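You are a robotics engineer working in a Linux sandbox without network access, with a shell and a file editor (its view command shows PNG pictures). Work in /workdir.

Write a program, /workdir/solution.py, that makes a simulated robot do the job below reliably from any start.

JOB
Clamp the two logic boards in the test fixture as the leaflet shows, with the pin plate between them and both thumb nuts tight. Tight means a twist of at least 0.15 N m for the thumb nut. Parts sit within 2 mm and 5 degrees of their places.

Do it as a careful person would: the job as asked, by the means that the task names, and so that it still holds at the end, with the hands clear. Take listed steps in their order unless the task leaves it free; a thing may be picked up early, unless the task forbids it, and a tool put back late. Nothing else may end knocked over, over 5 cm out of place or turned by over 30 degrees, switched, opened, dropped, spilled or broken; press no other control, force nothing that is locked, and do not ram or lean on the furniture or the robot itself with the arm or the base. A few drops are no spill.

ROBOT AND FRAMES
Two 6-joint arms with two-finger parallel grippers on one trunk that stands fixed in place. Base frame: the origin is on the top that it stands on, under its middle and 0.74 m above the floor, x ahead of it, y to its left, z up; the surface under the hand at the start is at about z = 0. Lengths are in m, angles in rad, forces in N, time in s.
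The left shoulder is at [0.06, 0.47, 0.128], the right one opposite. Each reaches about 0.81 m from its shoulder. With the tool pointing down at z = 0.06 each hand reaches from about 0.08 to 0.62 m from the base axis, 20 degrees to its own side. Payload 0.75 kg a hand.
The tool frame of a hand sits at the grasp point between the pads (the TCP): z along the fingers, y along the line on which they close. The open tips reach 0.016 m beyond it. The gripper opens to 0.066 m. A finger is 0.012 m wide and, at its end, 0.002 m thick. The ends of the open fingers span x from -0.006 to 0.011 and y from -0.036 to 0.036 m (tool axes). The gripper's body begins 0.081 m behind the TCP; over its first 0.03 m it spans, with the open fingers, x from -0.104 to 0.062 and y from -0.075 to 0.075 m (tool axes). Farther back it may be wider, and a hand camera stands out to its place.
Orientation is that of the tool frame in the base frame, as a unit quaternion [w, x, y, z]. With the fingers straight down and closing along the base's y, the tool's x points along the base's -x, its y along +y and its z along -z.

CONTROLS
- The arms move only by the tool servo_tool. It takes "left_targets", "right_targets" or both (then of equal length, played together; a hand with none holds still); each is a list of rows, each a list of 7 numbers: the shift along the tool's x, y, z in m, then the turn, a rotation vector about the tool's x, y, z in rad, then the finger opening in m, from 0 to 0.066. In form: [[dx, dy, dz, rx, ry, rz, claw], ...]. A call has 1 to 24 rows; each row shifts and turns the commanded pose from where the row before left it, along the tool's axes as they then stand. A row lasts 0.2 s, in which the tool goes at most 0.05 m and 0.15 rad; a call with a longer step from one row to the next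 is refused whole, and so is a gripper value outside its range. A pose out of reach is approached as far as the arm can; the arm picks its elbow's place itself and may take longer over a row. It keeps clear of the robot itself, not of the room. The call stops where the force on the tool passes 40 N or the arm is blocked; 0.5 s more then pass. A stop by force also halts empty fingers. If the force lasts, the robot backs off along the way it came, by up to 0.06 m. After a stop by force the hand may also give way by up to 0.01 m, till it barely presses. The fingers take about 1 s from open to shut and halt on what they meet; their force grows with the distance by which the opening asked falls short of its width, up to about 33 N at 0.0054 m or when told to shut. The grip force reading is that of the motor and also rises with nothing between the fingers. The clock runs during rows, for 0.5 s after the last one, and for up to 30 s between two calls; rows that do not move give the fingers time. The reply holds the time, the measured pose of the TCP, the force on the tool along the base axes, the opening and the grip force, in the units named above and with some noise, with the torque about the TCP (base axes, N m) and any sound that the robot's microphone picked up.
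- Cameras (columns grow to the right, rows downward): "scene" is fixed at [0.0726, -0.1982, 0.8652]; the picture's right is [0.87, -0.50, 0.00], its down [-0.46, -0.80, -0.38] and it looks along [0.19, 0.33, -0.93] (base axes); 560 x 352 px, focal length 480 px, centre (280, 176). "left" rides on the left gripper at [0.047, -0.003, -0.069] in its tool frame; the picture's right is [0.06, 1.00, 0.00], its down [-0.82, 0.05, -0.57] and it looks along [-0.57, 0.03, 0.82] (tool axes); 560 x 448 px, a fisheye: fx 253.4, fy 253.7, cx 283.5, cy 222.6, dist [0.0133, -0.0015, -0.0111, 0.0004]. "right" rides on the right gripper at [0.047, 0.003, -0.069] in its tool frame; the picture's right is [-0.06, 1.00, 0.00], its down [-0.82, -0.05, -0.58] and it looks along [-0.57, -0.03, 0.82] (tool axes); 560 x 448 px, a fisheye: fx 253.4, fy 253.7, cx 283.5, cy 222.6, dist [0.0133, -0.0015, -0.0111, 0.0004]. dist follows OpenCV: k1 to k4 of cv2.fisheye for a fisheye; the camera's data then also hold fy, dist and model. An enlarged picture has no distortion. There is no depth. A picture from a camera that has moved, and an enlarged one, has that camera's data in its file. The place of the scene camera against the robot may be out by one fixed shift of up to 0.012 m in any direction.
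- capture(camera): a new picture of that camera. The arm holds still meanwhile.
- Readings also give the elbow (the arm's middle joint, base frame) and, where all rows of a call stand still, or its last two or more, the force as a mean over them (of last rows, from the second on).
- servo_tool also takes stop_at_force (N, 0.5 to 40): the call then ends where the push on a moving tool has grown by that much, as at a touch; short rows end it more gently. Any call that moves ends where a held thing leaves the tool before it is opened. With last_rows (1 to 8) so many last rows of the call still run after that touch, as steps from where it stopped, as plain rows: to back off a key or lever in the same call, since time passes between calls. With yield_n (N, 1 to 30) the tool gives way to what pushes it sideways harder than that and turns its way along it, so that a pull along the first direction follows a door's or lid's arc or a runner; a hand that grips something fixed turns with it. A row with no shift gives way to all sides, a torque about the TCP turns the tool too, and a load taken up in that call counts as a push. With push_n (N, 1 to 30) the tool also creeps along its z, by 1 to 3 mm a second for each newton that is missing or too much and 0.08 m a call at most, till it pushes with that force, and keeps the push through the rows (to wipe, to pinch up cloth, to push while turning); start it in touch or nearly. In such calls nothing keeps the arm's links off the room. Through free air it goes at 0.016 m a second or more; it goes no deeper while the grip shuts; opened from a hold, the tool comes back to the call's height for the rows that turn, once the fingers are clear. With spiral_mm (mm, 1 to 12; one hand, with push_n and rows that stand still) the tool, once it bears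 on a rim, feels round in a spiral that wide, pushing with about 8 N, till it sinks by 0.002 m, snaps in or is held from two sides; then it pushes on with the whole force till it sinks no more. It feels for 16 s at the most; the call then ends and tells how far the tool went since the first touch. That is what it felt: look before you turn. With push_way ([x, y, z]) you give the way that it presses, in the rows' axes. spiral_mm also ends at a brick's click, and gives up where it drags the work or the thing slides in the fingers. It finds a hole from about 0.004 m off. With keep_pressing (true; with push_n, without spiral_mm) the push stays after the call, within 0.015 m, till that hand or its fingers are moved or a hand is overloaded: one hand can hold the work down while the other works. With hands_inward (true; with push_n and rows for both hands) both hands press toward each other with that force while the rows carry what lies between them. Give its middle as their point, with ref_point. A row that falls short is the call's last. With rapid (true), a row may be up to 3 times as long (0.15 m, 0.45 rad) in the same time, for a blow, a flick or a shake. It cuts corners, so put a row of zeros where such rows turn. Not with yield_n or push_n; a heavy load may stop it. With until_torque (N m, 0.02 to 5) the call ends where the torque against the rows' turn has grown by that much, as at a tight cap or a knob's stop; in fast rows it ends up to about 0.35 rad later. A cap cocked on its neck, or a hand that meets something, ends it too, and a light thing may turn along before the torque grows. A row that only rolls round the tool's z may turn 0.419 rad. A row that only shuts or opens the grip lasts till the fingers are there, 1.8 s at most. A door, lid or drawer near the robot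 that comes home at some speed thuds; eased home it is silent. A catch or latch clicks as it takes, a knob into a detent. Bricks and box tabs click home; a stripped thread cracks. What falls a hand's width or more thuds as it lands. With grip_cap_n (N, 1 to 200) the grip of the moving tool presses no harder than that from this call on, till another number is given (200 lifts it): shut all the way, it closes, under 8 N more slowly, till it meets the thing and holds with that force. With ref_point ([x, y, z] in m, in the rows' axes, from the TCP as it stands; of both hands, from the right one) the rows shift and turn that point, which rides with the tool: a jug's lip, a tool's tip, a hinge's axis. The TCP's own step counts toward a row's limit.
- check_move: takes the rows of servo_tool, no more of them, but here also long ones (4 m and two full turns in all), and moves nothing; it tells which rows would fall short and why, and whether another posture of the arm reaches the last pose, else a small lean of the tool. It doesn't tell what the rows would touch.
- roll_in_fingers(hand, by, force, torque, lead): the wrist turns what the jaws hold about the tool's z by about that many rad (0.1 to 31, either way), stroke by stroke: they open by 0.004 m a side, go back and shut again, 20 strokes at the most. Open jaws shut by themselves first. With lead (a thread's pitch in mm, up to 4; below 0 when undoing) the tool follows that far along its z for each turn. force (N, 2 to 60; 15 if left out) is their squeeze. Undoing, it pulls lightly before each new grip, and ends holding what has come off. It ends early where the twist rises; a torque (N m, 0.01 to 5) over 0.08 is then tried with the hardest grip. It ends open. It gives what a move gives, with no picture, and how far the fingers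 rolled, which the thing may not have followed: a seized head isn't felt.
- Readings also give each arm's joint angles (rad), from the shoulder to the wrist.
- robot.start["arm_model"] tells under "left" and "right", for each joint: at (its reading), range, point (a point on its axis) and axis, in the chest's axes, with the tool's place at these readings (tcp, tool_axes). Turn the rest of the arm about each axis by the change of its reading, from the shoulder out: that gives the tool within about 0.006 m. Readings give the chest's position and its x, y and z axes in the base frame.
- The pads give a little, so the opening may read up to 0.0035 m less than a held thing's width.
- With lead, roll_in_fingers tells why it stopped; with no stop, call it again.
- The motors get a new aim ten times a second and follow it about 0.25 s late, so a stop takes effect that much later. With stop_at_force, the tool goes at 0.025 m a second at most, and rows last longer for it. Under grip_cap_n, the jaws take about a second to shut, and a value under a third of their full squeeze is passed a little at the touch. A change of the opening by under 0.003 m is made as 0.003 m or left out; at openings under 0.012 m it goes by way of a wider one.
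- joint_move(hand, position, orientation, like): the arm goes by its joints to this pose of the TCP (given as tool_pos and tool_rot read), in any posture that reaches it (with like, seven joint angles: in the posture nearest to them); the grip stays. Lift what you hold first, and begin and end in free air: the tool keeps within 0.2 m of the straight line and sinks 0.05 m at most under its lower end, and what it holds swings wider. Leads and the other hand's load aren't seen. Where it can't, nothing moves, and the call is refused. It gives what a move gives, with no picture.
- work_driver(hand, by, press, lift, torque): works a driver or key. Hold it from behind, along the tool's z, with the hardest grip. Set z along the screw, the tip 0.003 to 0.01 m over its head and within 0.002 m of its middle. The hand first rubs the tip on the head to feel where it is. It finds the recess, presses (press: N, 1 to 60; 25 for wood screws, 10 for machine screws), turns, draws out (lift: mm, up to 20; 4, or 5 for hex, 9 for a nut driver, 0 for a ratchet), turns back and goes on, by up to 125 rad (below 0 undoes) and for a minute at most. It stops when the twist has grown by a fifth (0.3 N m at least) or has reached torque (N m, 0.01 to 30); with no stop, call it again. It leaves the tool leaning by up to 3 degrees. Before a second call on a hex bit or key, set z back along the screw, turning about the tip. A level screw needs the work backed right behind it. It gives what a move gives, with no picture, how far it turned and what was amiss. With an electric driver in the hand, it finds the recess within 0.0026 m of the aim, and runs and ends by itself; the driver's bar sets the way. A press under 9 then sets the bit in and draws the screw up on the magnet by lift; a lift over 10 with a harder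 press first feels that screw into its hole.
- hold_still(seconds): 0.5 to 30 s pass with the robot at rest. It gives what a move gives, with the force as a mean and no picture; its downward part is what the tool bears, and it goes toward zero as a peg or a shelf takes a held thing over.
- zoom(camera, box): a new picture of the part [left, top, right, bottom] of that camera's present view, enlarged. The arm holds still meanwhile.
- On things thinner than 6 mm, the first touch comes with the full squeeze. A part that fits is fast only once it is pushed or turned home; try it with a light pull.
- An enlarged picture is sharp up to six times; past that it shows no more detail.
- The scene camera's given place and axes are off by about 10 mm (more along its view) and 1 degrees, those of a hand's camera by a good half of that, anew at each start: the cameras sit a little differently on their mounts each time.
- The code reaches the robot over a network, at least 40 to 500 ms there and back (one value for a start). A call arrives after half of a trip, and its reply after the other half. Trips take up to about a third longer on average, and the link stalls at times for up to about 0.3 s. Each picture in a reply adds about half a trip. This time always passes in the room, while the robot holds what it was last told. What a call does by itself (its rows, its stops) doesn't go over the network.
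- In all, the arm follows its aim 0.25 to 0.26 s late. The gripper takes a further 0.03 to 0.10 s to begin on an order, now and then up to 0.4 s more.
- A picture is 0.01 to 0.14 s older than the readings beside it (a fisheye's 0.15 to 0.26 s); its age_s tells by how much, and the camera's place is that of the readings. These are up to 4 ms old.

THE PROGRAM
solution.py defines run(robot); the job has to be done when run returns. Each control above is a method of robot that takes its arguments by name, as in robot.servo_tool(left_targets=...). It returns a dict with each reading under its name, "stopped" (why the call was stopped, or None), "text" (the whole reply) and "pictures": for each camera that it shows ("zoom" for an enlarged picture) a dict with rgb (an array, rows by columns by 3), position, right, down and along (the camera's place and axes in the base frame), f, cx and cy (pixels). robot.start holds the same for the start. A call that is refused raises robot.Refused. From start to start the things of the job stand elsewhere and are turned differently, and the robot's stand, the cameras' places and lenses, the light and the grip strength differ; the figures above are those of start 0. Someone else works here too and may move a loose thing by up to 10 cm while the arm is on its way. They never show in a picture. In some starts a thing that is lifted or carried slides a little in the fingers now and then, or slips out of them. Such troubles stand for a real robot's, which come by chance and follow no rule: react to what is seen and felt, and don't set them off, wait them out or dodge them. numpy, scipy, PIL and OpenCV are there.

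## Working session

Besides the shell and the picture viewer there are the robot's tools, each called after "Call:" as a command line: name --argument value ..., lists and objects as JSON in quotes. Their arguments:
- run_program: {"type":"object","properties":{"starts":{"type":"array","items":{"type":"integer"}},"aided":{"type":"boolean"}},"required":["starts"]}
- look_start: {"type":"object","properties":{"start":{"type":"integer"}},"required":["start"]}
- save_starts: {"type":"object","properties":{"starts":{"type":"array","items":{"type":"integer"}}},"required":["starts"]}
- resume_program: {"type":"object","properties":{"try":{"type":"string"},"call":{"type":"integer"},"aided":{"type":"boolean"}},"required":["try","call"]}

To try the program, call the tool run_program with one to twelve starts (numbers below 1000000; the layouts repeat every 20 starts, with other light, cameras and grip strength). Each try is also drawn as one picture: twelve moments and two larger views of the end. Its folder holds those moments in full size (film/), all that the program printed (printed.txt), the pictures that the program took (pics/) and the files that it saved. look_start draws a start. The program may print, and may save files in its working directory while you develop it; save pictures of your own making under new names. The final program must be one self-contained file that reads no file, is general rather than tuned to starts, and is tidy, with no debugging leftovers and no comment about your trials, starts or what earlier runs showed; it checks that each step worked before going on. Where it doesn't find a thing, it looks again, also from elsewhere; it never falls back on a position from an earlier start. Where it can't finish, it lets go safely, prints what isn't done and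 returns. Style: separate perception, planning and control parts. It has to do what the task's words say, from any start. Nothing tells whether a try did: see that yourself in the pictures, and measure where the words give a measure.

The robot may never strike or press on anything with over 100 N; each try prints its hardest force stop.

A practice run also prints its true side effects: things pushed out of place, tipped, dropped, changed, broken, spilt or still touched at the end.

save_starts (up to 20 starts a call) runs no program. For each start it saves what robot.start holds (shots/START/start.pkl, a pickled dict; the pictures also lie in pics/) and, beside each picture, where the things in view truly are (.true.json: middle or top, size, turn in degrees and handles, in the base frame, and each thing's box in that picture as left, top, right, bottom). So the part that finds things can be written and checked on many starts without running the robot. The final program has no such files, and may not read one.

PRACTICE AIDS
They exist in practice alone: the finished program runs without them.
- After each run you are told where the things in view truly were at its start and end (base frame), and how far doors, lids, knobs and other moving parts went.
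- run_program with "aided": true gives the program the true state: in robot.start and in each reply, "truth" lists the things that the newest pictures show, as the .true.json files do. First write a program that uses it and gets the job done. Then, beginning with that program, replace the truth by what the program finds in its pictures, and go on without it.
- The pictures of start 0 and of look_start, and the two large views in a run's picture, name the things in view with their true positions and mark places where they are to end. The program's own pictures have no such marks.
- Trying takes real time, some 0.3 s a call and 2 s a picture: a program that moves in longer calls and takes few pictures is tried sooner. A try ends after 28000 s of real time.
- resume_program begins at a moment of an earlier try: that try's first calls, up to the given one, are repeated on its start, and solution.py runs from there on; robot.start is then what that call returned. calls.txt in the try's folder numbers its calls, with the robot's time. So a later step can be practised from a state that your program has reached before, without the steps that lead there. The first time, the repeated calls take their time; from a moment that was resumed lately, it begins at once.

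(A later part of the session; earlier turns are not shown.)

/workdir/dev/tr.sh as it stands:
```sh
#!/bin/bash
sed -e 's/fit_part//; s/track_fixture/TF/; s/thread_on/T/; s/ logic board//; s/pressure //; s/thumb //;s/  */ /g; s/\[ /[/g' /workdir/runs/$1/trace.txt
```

```bash
cd /workdir; dev/tr.sh 016_start0 | sed -n '/^\[240\]/,$p' | grep -v 'travel\|opening (0.04\|roll -\|^ #.*follow' | cut -c1-150 | head -130
```

```text
[240] l opening (0.066,) -> 66.0 g 0.0 F [0.4 -2.5 -0.8]
 #96 pic67@241 release/sight: nut [0.5 0.3 -0.9 -0. -0.3 0. ] n=143 share=0.85
 #97 pic67@241 release/sight:TF [-1.7 -1.2 -0.3 -0. -0. 1.7] n=87 share=0.99
 == nut in fixture [-52.5 -0.2 48. ] tilt [-0.2 0.3] yaw -122.7 | fixture [255.8 28.9 4. ] -91.1 lean [-2.9 1.9 -0. ] | in hand [-2.8 2.9 55.5]
 #98 pic68@247 approach/identify/find_part: nut [2. 0.5 4.8 -0.3 -0.7 -0. ] n=147 share=0.88
[248] r take/settle step [-8. 6.4 -57.7] miss [0.1 1.7 -1.7] F [0.4 1.4 1.5] p 0.0 w 37.8
PRINT nut: lost sight of the thumb nut
[250] r run/let_go/rise step [0. 0. 60.5] miss [1.1 0.5 -2.6] F [0.3 0.8 -1.4] p -2.9 w 37.8
 #100 pic71@254 approach/search/identify/find_part: nut [6.3 26. 38.9 1.5 -0.8 -0. ] n=148 share=0.88
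 #101 pic72@255 approach/search/identify/find_part: nut [-1.6 -1.1 -11. -0.3 -0.9 0. ] n=132 share=0.92
 #102 pic73@258 approach/identify/find_part: nut [-0.4 1.3 0.7 1.6 0.7 -0. ] n=145 share=0.86
[259] r take/settle step [0.8 4. -59.4] miss [-0.2 -0.8 -1.4] F [-1. -0.4 0.8] p 0.0 w 37.8
 -- nut in fixture [90.1 44.4 -2. ] tilt [-0.5 -0.6] | in hand [-0.7 -0.5 35.3]
[261] r take/settle step [0.1 -0.2 -16.7] miss [1.9 0.3 1.7] F [0.4 1. 1.4] p 0.0 w 37.8
[262] r take/settle step [-1.9 -0.3 -1.7] miss [0.6 -0. -1.7] F [0.9 2. 0.1] p -1.3 w 37.8
[263] r take/settle step [-0.6 0. 1.7] miss [-0.4 -0.3 -0.1] F [0.7 0.9 -1.5] p -2.9 w 37.8
[264] r opening (0,) -> 24.1 g 32.9 F [-0.2 2. -0.1]
[265] r take/lift step [0. 0. 15.] miss [-0.6 -0.5 -2.8] F [0.1 0.4 -2.4] p -3.8 w 24.1
 -- nut in fixture [90.4 43.9 10.9] tilt [-0.4 -0.8] | in hand [0.3 -0.1 18.3]
 #105 pic76@269 T/sight: nut [-1.3 -0.9 -1.6 -1.3 0.9 -0. ] n=102 share=0.87
 #106 pic76@269 T/sight:TF [-4.1 2.3 0.8 -0.4 0.6 1.5] n=95 share=0.99
 == nut in fixture [55.2 -7.2 85.8] tilt [-2. 0.4] yaw 98.4 | fixture [255.7 29.6 9. ] -92.4 lean [-1.3 -0.5 0. ] | in hand [-1.2 0. 19.9]
[270] r T/settle step [7.2 2.3 -24.7] miss [0.3 1.1 0.5] F [0.2 1.3 0.3] p 0.0 w 24.1
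[271] r T/settle step [-0.3 -1.1 0. ] miss [0.2 -0.2 -1. ] F [1.5 4. -0.1] p -0.4 w 24.1
 #107 pic77@272 T/sight: nut [1. 0.9 1.2 2.1 -1.1 -0.1] n=101 share=0.88
 #108 pic77@272 T/sight:TF [-0.6 -0.1 0.2 -0. 0. -0.1] n=68 share=1.00
 == nut in fixture [51.7 1.3 61.6] tilt [2.1 -0.8] yaw 99.5 | fixture [255.7 30.2 9.2] -92.5 lean [-1.3 -0.5 0. ] | in hand [0.1 -0.3 18.7]
[273] r T/settle step [-1. 0.4 0. ] miss [0.3 0.5 1.1] F [-1.6 -3.7 -0.8] p -1.1 w 24.1
[274] r T/settle step [-0.3 -0.5 -1.6] miss [-0.5 0.1 -1. ] F [-0.1 0.9 0.2] p -0.1 w 24.1
 #109 pic78@275 T/sight: nut [-0. -0.2 0. -0.7 0.3 -0. ] n=106 share=0.92
 #110 pic78@275 T/sight:TF [0.2 -0. -0.5 0. 0. 0. ] n=66 share=1.00
 == nut in fixture [52. -0.5 60.6] tilt [-0.8 0.3] yaw 100.1 | fixture [255.6 30. 8.7] -92.4 lean [-1.3 -0.5 0. ] | in hand [0. -0.1 18.7]
[276] r run/T step [0.4 -0.3 -6. ] miss [-0.3 -0.4 -0.5] F [1.1 1.9 0.2] p -0.1 w 23.9
 #111 pic79@277 T/sight: nut [-0.2 -0. -0.1 0.9 -1. -0. ] n=113 share=0.98
 #112 pic79@277 T/sight:TF [0.2 0.2 0. -0. -0. 0.1] n=64 share=1.00
 == nut in fixture [52.4 -0.8 54. ] tilt [0.7 -0.7] yaw 99.7 | fixture [255.8 29.8 8.7] -92.3 lean [-1.3 -0.5 0. ] | in hand [-0.1 -0.2 18.8]
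[278] r run/run/run_down roll 5.24 -> q6 2.59 twist 0.017 pos [251.9 -22.5 80.8] F [0.4 3.1 -3.6] w 23.8 
 -- nut in fixture [52.4 -1.3 54. ] tilt [0.4 -0.6] | in hand [-0.1 -0.2 18.6]
[282] r opening (0,) -> 23.8 g 33.0 F [-0.5 -2.3 0.5]
[283] r run/run/run_down roll 5.20 -> q6 2.59 twist 0.028 pos [251.7 -22.3 80.8] F [0.9 2.1 0.1] w 23.8 
 -- nut in fixture [52.9 -1.7 53. ] tilt [0.2 -0.5] | in hand [-0.5 0.5 19.6]
[287] r opening (0,) -> 23.9 g 33.1 F [0.6 2.4 -0.1]
[288] r run/run/run_down roll 5.20 -> q6 2.60 twist 0.068 pos [251.5 -22. 80.8] F [0.5 1.1 -0.3] w 23.8 
 -- nut in fixture [52.8 -1.7 52.1] tilt [0.2 -0.4] | in hand [-0.8 0.6 20.3]
[292] r run_down/regrip/settle step [-0.1 -1.1 -1.7] miss [-0.4 -1.6 -1.2] F [2.6 4.9 -0.5] p -0.8 w 39.8
[293] r run_down/regrip/settle step [0.4 1.6 1.2] miss [-0.1 0.2 1.4] F [-1.4 -1.4 -0.2] p -0.5 w 39.8
[294] r run_down/regrip/settle step [0.1 -0.2 -1.4] miss [-0.3 -0.4 0.6] F [-0.5 -0.6 0. ] p -0.3 w 39.8
[295] r opening (0,) -> 24.1 g 33.3 F [-0.8 -0.6 0.1]
[296] r run/run/run_down roll 5.21 -> q6 2.59 twist 0.020 pos [251.8 -22.9 79.1] F [1. 1.5 -0.6] w 23.9 
 -- nut in fixture [52.9 -1.8 50.8] tilt [0.4 -0.5] | in hand [0.2 0.1 20.8]
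[300] r run_down/regrip/settle step [0.2 -0.1 -2.2] miss [0.7 1.4 1.8] F [1.4 2.1 0.9] p 0.6 w 39.9
[301] r run_down/regrip/settle step [-0.7 -1.4 -1.8] miss [0.6 1.1 0.8] F [0.4 2. 1.1] p 0.8 w 39.9
[302] r run_down/regrip/settle step [-0.6 -1.1 -0.8] miss [-0. -0.5 -1. ] F [1. 2.6 -0.8] p -1.1 w 39.9
[303] r opening (0,) -> 24.2 g 33.3 F [-1.2 -2. 0.1]
[304] r run/run/run_down roll 5.19 -> q6 2.59 twist 0.054 pos [251.9 -23.6 76.2] F [0.1 -0.4 -1.4] w 24.1 
 -- nut in fixture [53.1 -1.6 50.2] tilt [0.2 -0.6] | in hand [0.2 -0.4 17.8]
[308] r opening (0,) -> 24.3 g 32.4 F [1. 0.6 0.5]
[309] r run/run/run_down roll 5.20 -> q6 2.59 twist 0.019 pos [251.6 -22.9 76.2] F [0.7 1.4 -0.2] w 24.3 
 -- nut in fixture [52.7 -1.8 49.6] tilt [0.3 -0.6] | in hand [-0.3 0.2 18.4]
[313] r opening (0,) -> 24.4 g 33.1 F [-0.5 -0.9 0.1]
[314] r run/run/run_down roll 5.19 -> q6 2.60 twist 0.027 pos [251.8 -22.2 76. ] F [0.5 0.9 0. ] w 24.4 
 -- nut in fixture [52.8 -1.4 48.7] tilt [0.4 -0.6] | in hand [0. 0.3 18.9]
[318] r opening (0,) -> 24.5 g 33.3 F [-0.8 -2.3 0.5]
[319] TEXT ['stopped in row 9 (right hand): the torque grew by the amount asked; the commanded pose is now the measured one']
[319] r run/run/run_down roll 5.19 -> q6 -1.02 twist -0.100 pos [251.5 -22.6 76.3] F [-0.4 0. 2.8] w 24.5 STOP
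 -- nut in fixture [52.7 -1.6 48.3] tilt [0.5 -1. ] | in hand [-1.6 -1.2 25.1]
[323] r run_down/regrip/settle step [-1.8 0.2 -6.5] miss [1. 0.4 4.7] F [0.2 1.9 0.5] p 0.0 w 40.5
[324] r run_down/regrip/settle step [-1. -0.4 -4.7] miss [-0. -0.8 4.8] F [-1.2 -1.2 -0.2] p -0.7 w 40.5
[325] r run_down/regrip/settle step [0. 0.8 -4.8] miss [0.6 -0.2 2.7] F [0.2 0.4 0.6] p 0.1 w 40.5
[326] r run_down/regrip/settle step [-0.6 0.2 -2.7] miss [1.3 1.7 7.7] F [-1. -3.2 -0.6] p -1.1 w 40.5
[327] r run_down/regrip/settle step [-1.3 -1.7 -7.7] miss [0.8 1. 5.7] F [-0.1 1. 1.1] p 0.0 w 40.5
[328] r run_down/regrip/settle step [-0.8 -1. -5.7] miss [0.1 -0.2 4.2] F [0.4 2.2 0.9] p 0.0 w 40.5
[329] r run_down/regrip/settle step [-0.1 0.2 -4.2] miss [1. 0.6 4.2] F [-1.1 -1.3 1.1] p 0.2 w 40.5
[330] r opening (0,) -> 24.5 g 33.0 F [0.3 0.7 -7.3]
[331] r run/run/tighten roll 0.08 -> q6 -2.56 twist 0.148 pos [252.5 -22.8 80.4] F [-0.6 0.4 -1.2] w 24.5 
[332] r run/run/tighten roll 0.08 -> q6 -2.46 twist 0.038 pos [253.1 -22.4 80.2] F [1.5 0.9 -0.3] w 24.1 
[333] r run/run/tighten roll 0.08 -> q6 -2.39 twist 0.123 pos [253. -22.6 80.4] F [-0.5 -0.9 -3.3] w 23.9 
[334] r run/run/tighten roll 0.08 -> q6 -2.32 twist 0.168 pos [253.4 -22.5 80.5] F [0.7 -0.1 0.5] w 23.8 
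[335] r run/run/tighten roll 0.08 -> q6 -2.24 twist 0.281 pos [253.3 -22.6 80.5] F [0.4 -0.9 0. ] w 23.8 
 -- nut in fixture [52.7 -1.6 48.4] tilt [0.5 -0.9] | in hand [-2. -0.8 23.9]
[339] r tighten/regrip/settle step [-2.1 -0.2 -5.3] miss [-0.1 0.2 1.8] F [-0.6 0.9 0.3] p 0.0 w 39.8
[340] r tighten/regrip/settle step [0.1 -0.2 -1.8] miss [1.1 -0.4 1.7] F [-0.9 -1.8 0.2] p -0.1 w 39.8
[341] r tighten/regrip/settle step [-1.1 0.4 -1.7] miss [0.9 -0.5 0.4] F [0. 0.2 0.9] p 0.6 w 39.8
[342] r tighten/regrip/settle step [-0.9 0.5 0. ] miss [0.8 0.7 1.5] F [-1. -2.1 -0.4] p -0.7 w 39.8
[343] r tighten/regrip/settle step [-0.8 -0.7 -1.9] miss [0.5 0.7 1. ] F [1.2 2.2 0.7] p 0.4 w 39.8
[344] r opening (0,) -> 24.3 g 33.3 F [0.6 3.1 -3. ]
[345] r run/run/tighten roll 0.08 -> q6 -2.57 twist 0.313 pos [252.6 -22.3 76.7] F [0. -0.1 -1.5] w 24.3 
[346] r opening (0.038000000000000006,) -> 38.3 g 0.0 F [0.7 0.3 -1. ]
[347] r release/lift step [0. 0. 25.] miss [0.6 0.7 8.5] F [0.2 0. -1.3] p -1.6 w 38.3
[348] r opening (0.066,) -> 66.0 g 0.1 F [-0.8 -1.2 -2. ]
 #122 pic89@349 release/sight: nut [-0.8 -1. 1.7 -4.3 3.9 0.2] n=141 share=0.84
 #123 pic89@349 release/sight:TF [1.2 -0.8 -0. -0. -0. -0.9] n=77 share=1.00
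 == nut in fixture [52.8 -0.5 50.1] tilt [-4.3 2.1] yaw 100.7 | fixture [254.9 28.8 8.7] -93.2 lean [-1.3 -0.5 0. ] | in hand [-2.7 1.7 53. ]
PRINT nut: it is not on its seat
 #124 pic90@353 approach/identify/find_part: nut [-0.2 0.2 -2.1 0.3 -0.7 -0. ] n=139 share=0.83
[354] r take/settle step [1. 0.7 -21.6] miss [-0.9 -1.3 -8.3] F [0.9 0.1 1.2] p 0.0 w 38.0
[355] r take/settle step [0.9 1.3 8.3] miss [0. -0.5 -0.7] F [-0.2 1.3 -1.3] p -2.5 w 38.0
 -- nut in fixture [52.6 -0.7 48.1] tilt [-0.2 -0.3] | in hand [-0.7 0.7 38.3]
[357] r take/settle step [-0.2 0.6 -19.7] miss [1.2 -0.8 -6.9] F [-0.3 -0.1 0.6] p 0.0 w 38.0
[358] r take/settle step [-1.2 0.8 6.9] miss [0.6 -2.1 -1.4] F [2.4 4.6 -0.2] p -0.8 w 38.0
[359] r take/settle step [-0.6 2.1 1.4] miss [-0.5 -1.1 -5.3] F [-1.4 -4.5 0.1] p -0.5 w 38.1
[360] r take/settle step [0.5 1.1 5.3] miss [0.3 0.6 0.5] F [1. 2.5 -0.9] p -1.5 w 38.0
[361] r take/settle step [-0.3 -0.6 0. ] miss [0.2 0.3 0.2] F [1. 1.6 0.6] p 0.0 w 38.0
[362] r opening (0,) -> 23.9 g 33.1 F [0.5 0.4 2.8]
[363] r take/lift step [0. 0. 15.] miss [-4.4 -1. -10.2] F [0.3 3.6 -14.2] p -14.8 w 23.9
 -- nut in fixture [53.8 -5. 52.9] tilt [-3.1 -0. ] | in hand [-0.6 -0.1 19.5]
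 #127 pic93@368 T/sight: nut [0.7 4.9 -10. 11.5 3.9 -2.1] n=103 share=0.77
 #128 pic93@368 T/sight:TF [4.4 -4. -1.9 0. 0. -1.1] n=12 share=0.15
PRINT nut: lost sight of the fixture
[372] r run/run/let_go step [2. 9.3 -9.4] miss [0.1 -3.3 3.8] F [-3.2 -12.2 13.7] p -2.0 w 24.3
[373] r opening (0.0343,) -> 34.1 g 0.1 F [0. -0.3 -0.3]
[374] r run/let_go/rise step [0. 0. 25.9] miss [0.4 0.8 3.8] F [0.4 0.6 -1.6] p -17.3 w 34.1
 #129 pic95@377 search_fixture/find_part: bar [1.3 -0.5 -3.1 -2.8 1.1 -0.1] n=169 share=0.83
 #130 pic95@377 search_fixture:TF [-0.2 -2.1 0.5 -2.8 0.3 -0.2] n=129 share=0.92
 #131 pic96@379 approach/identify/find_part: nut [2.3 -0.6 -1.2 -2.2 -9.9 0.1] n=116 share=0.81
[380] r take/settle step [-4.6 -14.8 -17.9] miss [0.1 1.7 3.9] F [1.2 3.3 0.3] p 0.0 w 38.0
[381] r take/settle step [-0.1 -1.7 -3.9] miss [-0.1 -0.6 -0.7] F [-1. -1.6 0.5] p 0.2 w 38.0
 -- nut in fixture [51.4 -3.4 49.6] tilt [0.5 0.4] | in hand [1.3 0.1 36.4]
[383] r take/settle step [2.8 4. -17.5] miss [0.8 -0.8 -0.6] F [-1.5 -3.9 -0.2] p 0.0 w 38.0
[384] r take/settle step [-0.8 0.8 0. ] miss [0.9 0.5 0.5] F [-1.5 -3.1 -0.2] p 0.0 w 38.0
[385] r take/settle step [-0.9 -0.5 0. ] miss [-0. -0.4 -0.3] F [1.4 2. -1.5] p -1.3 w 38.0
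[386] r opening (0,) -> 23.9 g 32.9 F [-1.4 -1.2 -0.2]
[387] r take/lift step [0. 0. 15.] miss [-2.6 0.5 -7.4] F [0.6 3.3 -15.1] p -14.9 w 23.9
 -- nut in fixture [52. -5.8 56.8] tilt [-3.9 -0.2] | in hand [-0. -0.3 18.7]
 #134 pic99@392 T/sight: nut [4.8 8.4 -12.1 14.4 -4.6 -0.4] n=93 share=0.64
 #135 pic99@392 T/sight:TF [9.7 -1.9 7.7 1.4 -0. 1.1] n=31 share=0.38
PRINT nut: lost sight of the fixture
[396] r run/run/let_go step [4.8 2.3 -6. ] miss [-4.7 -2.1 5.7] F [-8.6 -17.6 18.2] p 13.5 w 23.9
[397] r opening (0.0339,) -> 33.9 g 0.0 F [1.1 2.4 -1.2]
[398] r run/let_go/rise step [0. 0. 23.3] miss [1.4 0. 5.6] F [-0.9 -0.1 -2. ] p -6.7 w 33.9
```

```bash
cd /workdir; dev/tr.sh 016_start2 | awk '/== bar in fixture/{n=NR} {a[NR]=$0} END{for(i=n;i<=NR;i++)print a[i]}' | grep -v 'opening (0.04\|roll -\|^ #.*follow' | cut -c1-150 | head -150
```

```text
 == bar in fixture [0.6 -0.2 41.4] tilt [-0.1 0.2] yaw -0.1 | fixture [153.1 -19.9 10.2] -86.6 lean [0.6 -4.3 0. ] | in hand [6.4 -0.7 42.9]
[142] l run/let_go/rise step [0. 0. 10.7] miss [0. -0.6 1.4] F [0. -1.2 -1.6] p -1.3 w 66.0
[143] l approach/use/travel step [186. 357.3 143.4] miss [0.8 0.6 0. ] F [-2. 0.8 -1.8] p -1.5 w 66.0
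[145] r approach/travel step [-86.9 264.4 -148.1] miss [-0.1 0.9 0.7] F [-0.5 -2.7 -0.8] p 0.0 w 65.8
 #80 pic54@146 approach/identify/find_part: nut [1.6 -0.1 1.3 -0.4 -2. 0.1] n=142 share=0.85
[147] r take/settle step [-0.2 -1.2 -60.9] miss [0.5 0.2 0.4] F [-0.2 0.8 0.8] p 0.0 w 37.7
 -- nut in fixture [35.1 93.7 -1.8] tilt [-0.9 -1.7] | in hand [0.9 1.1 37. ]
[149] r take/settle step [1. -1.7 -18.4] miss [0.9 0.1 -0.2] F [-0.4 0.5 1.5] p 0.0 w 37.7
[150] r take/settle step [-0.9 -0.1 0. ] miss [1. -0.6 -0.9] F [2.3 3.6 -0.4] p -1.9 w 38.0
[151] r take/settle step [-1. 0.6 1.1] miss [-0.4 0.3 -0.7] F [-0.8 -1. -1.6] p -3.1 w 37.7
[152] r opening (0,) -> 23.9 g 33.5 F [0.4 0.8 -0.2]
[153] r take/lift step [0. 0. 15.] miss [-0.2 -0.1 -0.8] F [0.7 0.3 -2. ] p -3.5 w 23.9
 -- nut in fixture [34. 94. 14.] tilt [-0.9 -0.8] | in hand [1.1 -0.1 17.1]
[155] r T/travel/rise step [0. 0. 63.9] miss [-0.1 0.1 -0.9] F [0. 1. -2.3] p -3.8 w 23.9
[156] r T/travel step [-92.9 -20.6 10.6] miss [-1.3 -1. -0.7] F [1. 3.4 -1. ] p -2.5 w 23.9
 #83 pic57@157 T/sight: nut [0.1 0.4 -0.6 -0.1 -0.4 0. ] n=106 share=0.93
 #84 pic57@157 T/sight:TF [-1.3 0.5 0.5 1. -0. 0. ] n=97 share=0.95
 == nut in fixture [54.6 -0.7 85.7] tilt [0.3 1.1] yaw -136.3 | fixture [159. -33. 6.9] -89.4 lean [1.9 -1.6 -0. ] | in hand [0.7 -0.2 17.8]
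[158] r T/settle step [0.4 2.7 -24.6] miss [0.1 -0.9 0.8] F [0.6 0.6 0.5] p 0.0 w 23.9
[159] r T/settle step [-0.1 0.9 -0.8] miss [-0.3 -0.1 -0.3] F [0.2 0.4 1.1] p 0.6 w 23.9
 #85 pic58@160 T/sight: nut [0.1 -0.2 0.2 -0.1 -0.4 -0. ] n=101 share=0.90
 #86 pic58@160 T/sight:TF [0.3 0.5 -0.7 0.1 -0. -0.1] n=81 share=0.96
 == nut in fixture [51.6 -0.6 61.6] tilt [0.3 0.1] yaw -136.3 | fixture [159.5 -33.3 6.3] -89.5 lean [1.9 -1.5 -0. ] | in hand [0.9 -0.3 17.6]
[161] r run/T step [0.5 -0.3 -7. ] miss [-0.5 -0.8 -0.3] F [0.1 -1.6 3.4] p 2.9 w 23.9
 #87 pic59@162 T/sight: nut [0. 0.1 -0.2 -0.5 -0.3 0. ] n=109 share=0.97
 #88 pic59@162 T/sight:TF [0.4 0.3 0.2 0. -0. 0. ] n=82 share=0.98
 == nut in fixture [52.3 -0.9 53.9] tilt [0.8 -0.2] yaw -136.3 | fixture [159.7 -33.7 6.5] -89.5 lean [1.9 -1.5 -0. ] | in hand [0.8 -0.4 17.8]
[163] r run/run/run_down roll 5.21 -> q6 2.60 twist 0.022 pos [159.5 -87.2 76.9] F [-0.3 -0.9 5.3] w 23.9 
 -- nut in fixture [52.3 -0.9 53.7] tilt [0.3 0. ] | in hand [0.9 -1.9 16.4]
[167] r run_down/regrip/settle step [-0.4 2.1 2.2] miss [-0.2 0.1 0.2] F [-0.8 -2.4 0.1] p -0.4 w 39.8
[168] r opening (0,) -> 23.9 g 32.9 F [-0.2 0. 0. ]
[169] r run/run/run_down roll 5.21 -> q6 2.59 twist 0.049 pos [159.1 -85.9 78.5] F [1.2 0.8 -1. ] w 23.9 
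 -- nut in fixture [51.9 -0.9 52.8] tilt [0.4 -0.3] | in hand [-0.1 -0.3 19.4]
[173] r opening (0,) -> 23.9 g 33.0 F [-0.2 1.1 1.6]
[174] r run/run/run_down roll 5.20 -> q6 2.59 twist 0.027 pos [158.9 -85.5 78.2] F [1.5 4. -0.1] w 23.9 
 -- nut in fixture [52. -0.9 52.1] tilt [0.7 -0.2] | in hand [0.2 0.9 19.8]
[178] r opening (0,) -> 23.9 g 32.6 F [0.3 1.1 0.1]
[179] r run/run/run_down roll 5.21 -> q6 2.60 twist 0.018 pos [159. -85.7 77.7] F [1.8 0.8 0.2] w 23.9 
 -- nut in fixture [52.1 -0.8 51.3] tilt [0.6 -0.3] | in hand [-0.2 0.9 19.9]
[183] r run_down/regrip/settle step [0.4 -0.6 -1.3] miss [0.6 0.1 0.5] F [-0.4 -1.8 0.4] p -0.1 w 40.0
[184] r opening (0,) -> 24.2 g 32.8 F [0.6 0.2 -1. ]
[185] r run/run/run_down roll 5.18 -> q6 2.59 twist 0.049 pos [158.7 -85.6 76.2] F [-0.4 2. -2.9] w 23.9 
 -- nut in fixture [52.3 -1. 50.5] tilt [0.5 -0.2] | in hand [-0.1 0.9 19.4]
[189] r opening (0,) -> 24.4 g 32.9 F [-0.7 -2.4 0.1]
[190] r run/run/run_down roll 5.20 -> q6 2.60 twist 0.051 pos [158.9 -85.6 76. ] F [1. 1.2 -0.1] w 23.9 
 -- nut in fixture [52.1 -0.9 49.7] tilt [0.5 -0.4] | in hand [-0.4 0.9 19.8]
[194] r opening (0,) -> 24.2 g 32.9 F [-0.7 -0.6 -0.3]
[195] r run/run/run_down roll 5.20 -> q6 2.60 twist 0.068 pos [158.7 -85.1 75.5] F [0.1 0.1 -0.2] w 23.9 
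 -- nut in fixture [52.1 -0.9 48.8] tilt [0.6 -0.5] | in hand [-0.6 1.1 20.3]
[199] r run_down/regrip/settle step [0.3 -1. -1.7] miss [0.1 -0.1 0.1] F [-1.1 -2.7 -0.1] p -0.6 w 40.0
[200] r opening (0,) -> 24.4 g 33.6 F [0. -1.3 -0.3]
[201] TEXT ['stopped in row 8 (right hand): the torque grew by the amount asked; the commanded pose is now the measured one']
[201] r run/run/run_down roll 5.18 -> q6 -1.18 twist -0.160 pos [160.1 -86.9 73.8] F [0.9 0.7 0.4] w 23.9 STOP
 -- nut in fixture [52.2 -0.7 48.5] tilt [0.7 -0.6] | in hand [-1.4 -0.3 21.8]
[205] r run_down/regrip/settle step [-1.1 -0.8 -3.2] miss [-0.4 3.5 3.4] F [0.4 1.6 0.7] p 0.2 w 39.8
[206] r run_down/regrip/settle step [0.4 -3.5 -3.4] miss [-0.7 3.5 3.4] F [0.8 1.5 1.2] p 0.7 w 39.8
[207] r run_down/regrip/settle step [0.7 -3.5 -3.4] miss [0. 1.1 1.8] F [-0.1 1.4 0. ] p -0.5 w 39.8
[208] r run_down/regrip/settle step [-0. -1.1 -1.8] miss [-0.9 -0. 0.7] F [0.2 2. 1.1] p 0.6 w 39.8
[209] r run_down/regrip/settle step [0.9 0. -0.7] miss [-0.2 2.2 3.1] F [-0.5 -0.9 -0.4] p -0.9 w 39.8
[210] r run_down/regrip/settle step [0.2 -2.2 -3.1] miss [0.4 1.3 1.8] F [-0.6 1.4 0.2] p -0.3 w 39.8
[211] r run_down/regrip/settle step [-0.4 -1.3 -1.8] miss [-0.2 -1.1 -0. ] F [0.6 1.8 0.2] p -0.3 w 39.8
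[212] r opening (0,) -> 24.6 g 33.4 F [-0.2 2.2 -1.6]
[213] r run/run/tighten roll 0.08 -> q6 -2.57 twist 0.321 pos [158.8 -86.8 73.6] F [0. 0.2 0.2] w 24.6 
 -- nut in fixture [52. -0.9 49. ] tilt [0.6 -0.5] | in hand [0.9 -0. 18.8]
[217] r opening (0,) -> 24.6 g 33.0 F [0.2 1.4 -3.8]
[218] r run/run/tighten roll 0.08 -> q6 -2.57 twist 0.311 pos [158.9 -86.4 74.6] F [1.4 0.7 -0.1] w 24.6 
[219] r opening (0.038000000000000006,) -> 38.4 g 0.1 F [0.4 1.1 -0.7]
[220] r release/lift step [0. 0. 25.] miss [0.2 1.2 6.6] F [0.4 0.4 -1.5] p -2.0 w 38.4
[221] r opening (0.066,) -> 66.0 g 0.1 F [0.2 1.7 -2.3]
 #98 pic69@222 release/sight: nut [0.7 0.9 -2.3 0. -0.2 -0. ] n=140 share=0.83
 #99 pic69@222 release/sight:TF [-0.5 -0.8 0.1 -0.1 0. -0.2] n=97 share=0.97
 == nut in fixture [52.6 -1. 46.5] tilt [0.7 -0.5] yaw -136.2 | fixture [159. -33.3 6.6] -89.7 lean [1.9 -1.5 -0. ] | in hand [-1.8 0.4 53.6]
PRINT nut: it is not on its seat
[224] r approach/travel step [96.5 73.3 -5.5] miss [0.7 -0.4 -2.5] F [-1.2 -3.4 -0.8] p 0.0 w 66.0
 #100 pic70@225 approach/identify/find_part: nut [0.3 -1.6 4. 0.2 1.7 -0.1] n=150 share=0.89
[226] r take/settle step [2.8 -0.9 -55.5] miss [0.7 -1.9 -2.9] F [0.6 0.9 1.2] p 0.0 w 38.0
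[227] r take/settle step [-0.7 1.9 2.9] miss [0.6 -1.5 -2.1] F [0.9 2.4 -1.8] p -3.0 w 38.0
 -- nut in fixture [-18.4 100.6 -0.8] tilt [-0.8 0.8] | in hand [-0.5 -1. 35.7]
[229] r take/settle step [-0.2 1.2 -17.1] miss [0.3 -1. -2.1] F [0.6 -0.8 1.7] p 0.0 w 38.0
[230] r take/settle step [-0.3 1. 2.1] miss [0.8 0.4 0.6] F [0.1 -0.8 -2.1] p -3.8 w 38.0
[231] r take/settle step [-0.8 -0.4 0. ] miss [-0.6 0.5 0.5] F [-0.1 2.4 -1.3] p -3.0 w 38.0
[232] r take/settle step [0.6 -0.5 -1.1] miss [-0.5 -0.6 -0.3] F [1.6 2.3 -0.5] p -2.2 w 38.0
[233] r take/settle step [0.5 0.6 0. ] miss [0.5 1.1 1.5] F [-1.7 -2.8 -0.2] p -1.9 w 38.0
[234] r take/settle step [-0.5 -1.1 -1.2] miss [0.1 -0.8 -0.4] F [-0.3 0.7 0.8] p -0.9 w 38.0
[235] r take/settle step [-0.1 0.8 0. ] miss [0.3 0.7 1.3] F [-1.8 -2.5 0.5] p -1.2 w 38.0
[236] r opening (0,) -> 24.2 g 33.1 F [0.3 2.6 0.1]
[237] r take/lift step [0. 0. 15.] miss [-0.3 0.1 -1.9] F [0.4 -0.1 -1.8] p -3.5 w 24.2
 -- nut in fixture [-18.4 101.4 12.6] tilt [-1.2 1.4] | in hand [1.6 -0.1 19.1]
[239] r T/travel/rise step [0. 0. 63.2] miss [-0.1 -0.8 -0.7] F [0.6 0. -2.8] p -4.5 w 24.2
[240] r T/travel step [-101.1 -72.9 12.5] miss [-0.1 0.5 -0.1] F [0.5 2.2 -0.9] p -2.6 w 24.2
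 #103 pic73@241 T/sight: nut [-0.3 0.8 -0.9 0.7 -0.3 0.1] n=91 share=0.78
 #104 pic73@241 T/sight:TF [-0.1 -0. 0.2 -0. 0. 0.1] n=95 share=0.97
 == nut in fixture [52. -0.9 86.4] tilt [0.1 0.8] yaw -166.1 | fixture [159. -33.2 6.8] -89.6 lean [1.9 -1.6 -0. ] | in hand [0.8 -0.2 20. ]
[242] r T/settle step [0.6 0. -25.3] miss [1.5 -0.4 2.3] F [-0.6 -2.9 12.4] p 0.0 w 24.2
[243] r T/settle step [-1.5 0.4 -2.3] miss [1.5 -0.5 2.2] F [-0.1 -1.8 7.3] p -5.1 w 24.2
[244] r T/settle step [-1.5 0.5 -2.2] miss [1.5 -0. 2.2] F [-1.7 -6.3 7. ] p -5.4 w 24.2
[245] r T/settle step [-1.5 0. -2.2] miss [1.6 -0. 2.1] F [0. -1.5 11.3] p -1.1 w 24.2
[246] r T/settle step [-1.6 0. -2.1] miss [1.6 0.1 2.1] F [0.2 -3.5 6.8] p -5.6 w 24.2
[247] r T/settle step [-1.6 -0.1 -2.1] miss [1.6 -0. 2. ] F [0.3 -3.8 10.3] p -2.1 w 24.2
[248] r T/settle step [-1.6 0. -2. ] miss [1.6 -0. 1.9] F [0.6 -3.9 14.9] p 2.5 w 24.2
 #105 pic74@249 T/sight: nut [-4.6 8.3 -6.3 15.6 10.3 -2.9] n=89 share=0.74
 #106 pic74@249 T/sight:TF [0.4 0.6 -0.3 0.1 0. -0.2] n=80 share=0.96
 == nut in fixture [57.9 -5.7 57. ] tilt [-12.9 12.7] yaw -167.4 | fixture [159.6 -33.6 6.5] -89.8 lean [1.8 -1.5 -0. ] | in hand [-8.7 -0.5 26.3]
[250] r run/T step [-0.4 -0.3 -1. ] miss [-2.4 0.1 -0.8] F [-0.4 2.1 -0.3] p -12.7 w 24.2
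 #107 pic75@251 T/sight: nut [1.1 1. 0. 3.7 -4.8 0.1] n=72 share=0.59
PRINT nut: lost sight of the thumb nut
[252] r let_go/travel/rise step [0. 0. 13.4] miss [-2. -0.9 -0.8] F [0.1 0.7 -1.8] p -14.2 w 24.2
[253] r run/let_go/travel step [103.4 73. 0.8] miss [0.8 -0.7 -5.4] F [-1. -4.9 -0.1] p -12.5 w 24.2
[254] r run/let_go/travel step [-0.8 0.7 -50.5] miss [-3.2 -0.2 -5.2] F [0.3 0.9 0.6] p 0.0 w 24.2
[255] r run/run/let_go step [3.2 0.2 -6.3] miss [0.4 -0.5 -4.4] F [0.6 0.5 -0.2] p -0.8 w 24.2
[256] r opening (0.0342,) -> 34.0 g 0.1 F [1.6 3. 0.3]
[257] r run/let_go/rise step [0. 0. 72.2] miss [-0.9 1. -2.4] F [-0.2 1.3 -2. ] p -2.6 w 34.0
[258] r approach/travel step [0.8 -1. 2.4] miss [0.7 -0.7 -1.6] F [1.1 4.8 -0.3] p -0.9 w 66.0
 #108 pic76@259 approach/identify/find_part: nut [0.2 -0.3 -0.3 -0.7 0.3 0.1] n=131 share=0.91
[260] r take/settle step [2. -5.2 -55.3] miss [-0.5 -1.3 -3.6] F [0.4 -0.7 1.3] p 0.0 w 38.0
[261] r take/settle step [0.5 1.3 3.6] miss [-0.2 -0.3 -1.2] F [-0.2 0.8 -1.8] p -3.1 w 38.0
 -- nut in fixture [-12.9 102.9 -1.3] tilt [-1. 1.3] | in hand [0.3 -0.9 38.2]
[263] r take/settle step [0.8 0.5 -19.6] miss [0.9 1.4 -0.8] F [-2.2 -2.8 0.1] p 0.0 w 38.0
[264] r take/settle step [-0.9 -1.4 0.8] miss [-0.8 0.6 -1.4] F [2.3 4.2 -0.3] p -0.4 w 38.0
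[265] r take/settle step [0.8 -0.6 1.4] miss [-0.6 -0.1 -0.7] F [-0.5 -0.2 -1.2] p -1.3 w 38.0
[266] r opening (0,) -> 23.9 g 33.3 F [-0.7 -0.5 0.2]
[267] r take/lift step [0. 0. 15.] miss [-0.7 -0.9 -1.9] F [-0.5 0.3 -3.3] p -3.4 w 23.9
 -- nut in fixture [-11.4 102.2 12.8] tilt [-0.9 1.5] | in hand [0.5 -0.2 17.3]
[269] r T/travel/rise step [0. 0. 64.9] miss [-0.6 0.3 -0.4] F [0.4 0.2 -1.8] p -1.9 w 23.9
[270] r T/travel step [-101.8 -65.5 10.3] miss [-1.6 0.3 0.8] F [1. 4.3 -1. ] p -1.1 w 23.9
 #111 pic79@271 T/sight: nut [0.1 0.3 -0.3 0.2 -0.7 0. ] n=91 share=0.81
 #112 pic79@271 T/sight:TF [-0.2 -1. -0.1 -0.1 -0. 0.1] n=94 share=0.96
 == nut in fixture [51.9 -1.1 88.1] tilt [0.8 0.4] yaw -165.7 | fixture [158.7 -33.4 6.5] -89.7 lean [1.8 -1.6 -0. ] | in hand [0.3 -0.5 17.6]
[272] r T/settle step [1. 0.1 -27. ] miss [0.4 0.7 2.8] F [-1.2 -3.5 13.8] p 0.0 w 23.9
[273] r T/settle step [-0.4 -0.7 -2.8] miss [0.5 0.9 2.7] F [-1.4 -3.3 13.5] p -0.3 w 23.9
[274] r T/settle step [-0.5 -0.9 -2.7] miss [0.5 1. 2.7] F [-1.1 -2.2 13.3] p -0.5 w 23.9
[275] r T/settle step [-0.5 -1. -2.7] miss [0.6 1.1 2.7] F [0.3 -1.7 13.3] p -0.5 w 23.9
[276] r T/settle step [-0.6 -1.1 -2.7] miss [0.6 1.1 2.7] F [0.7 0.1 11.4] p -2.4 w 23.9
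[277] r T/settle step [-0.6 -1.1 -2.7] miss [0.6 1. 2.7] F [-0.2 -2.9 13. ] p -0.8 w 23.9
[278] r T/settle step [-0.6 -1. -2.7] miss [0.6 1. 2.7] F [0.5 1.8 12.6] p -1.2 w 23.9
 #113 pic80@279 T/sight: nut [1. -2.8 3.2 -3.7 -0.6 -0.1] n=98 share=0.89
 #114 pic80@279 T/sight:TF [0.1 1.2 -0.2 0.1 -0. -0.1] n=81 share=0.98
 == nut in fixture [49.1 2.1 67.2] tilt [2. -3.6] yaw -165.8 | fixture [159.8 -33.5 6.3] -89.8 lean [1.9 -1.5 -0. ] | in hand [3.2 0.1 14.4]
[280] r T/settle step [-1.2 -2.4 -5.9] miss [1.3 3.3 6.3] F [-0.6 -2.5 13.9] p 0.0 w 23.7
[281] r T/settle step [-1.3 -3.3 -6.3] miss [1.4 3.2 5.9] F [1. -1.6 21.8] p 0.0 w 23.7
[282] r T/settle step [-1.4 -3.2 -5.9] miss [1.4 3.2 5.9] F [1.4 3.2 21.1] p 0.0 w 23.7
[283] r T/settle step [-1.4 -3.2 -5.9] miss [1.4 2.9 5.6] F [1. 1.7 22.8] p 0.0 w 23.7
[284] r T/settle step [-1.4 -2.9 -5.6] miss [1.4 2.8 5.5] F [1.6 4.1 21. ] p 0.0 w 23.7
[285] r T/settle step [-1.4 -2.8 -5.5] miss [1.4 2.7 5.4] F [1.6 3.5 22.6] p 0.0 w 23.7
[286] r T/settle step [-1.4 -2.7 -5.4] miss [1.5 2.6 5.1] F [3.3 4.2 26.7] p 0.0 w 23.7
 #115 pic81@287 T/sight: nut [0.4 -1.4 2.6 -3.9 -0.7 0.1] n=99 share=0.92
 #116 pic81@287 T/sight:TF [-0.2 -0.4 0.6 -0. 0. 0.1] n=86 share=0.98
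 == nut in fixture [48.7 3.1 68.4] tilt [2.5 -3.9] yaw -165.9 | fixture [159.5 -33.3 6.9] -89.7 lean [1.9 -1.5 -0. ] | in hand [4.5 0.5 11.7]
[288] r T/settle step [-2.3 -2.8 -7. ] miss [2.7 3.9 7.8] F [-1.2 -4.8 25.2] p 0.0 w 23.7
[289] r T/settle step [-2.7 -3.9 -7.8] miss [2.9 3.7 7.5] F [3.2 1.8 38.7] p 0.0 w 23.7
```

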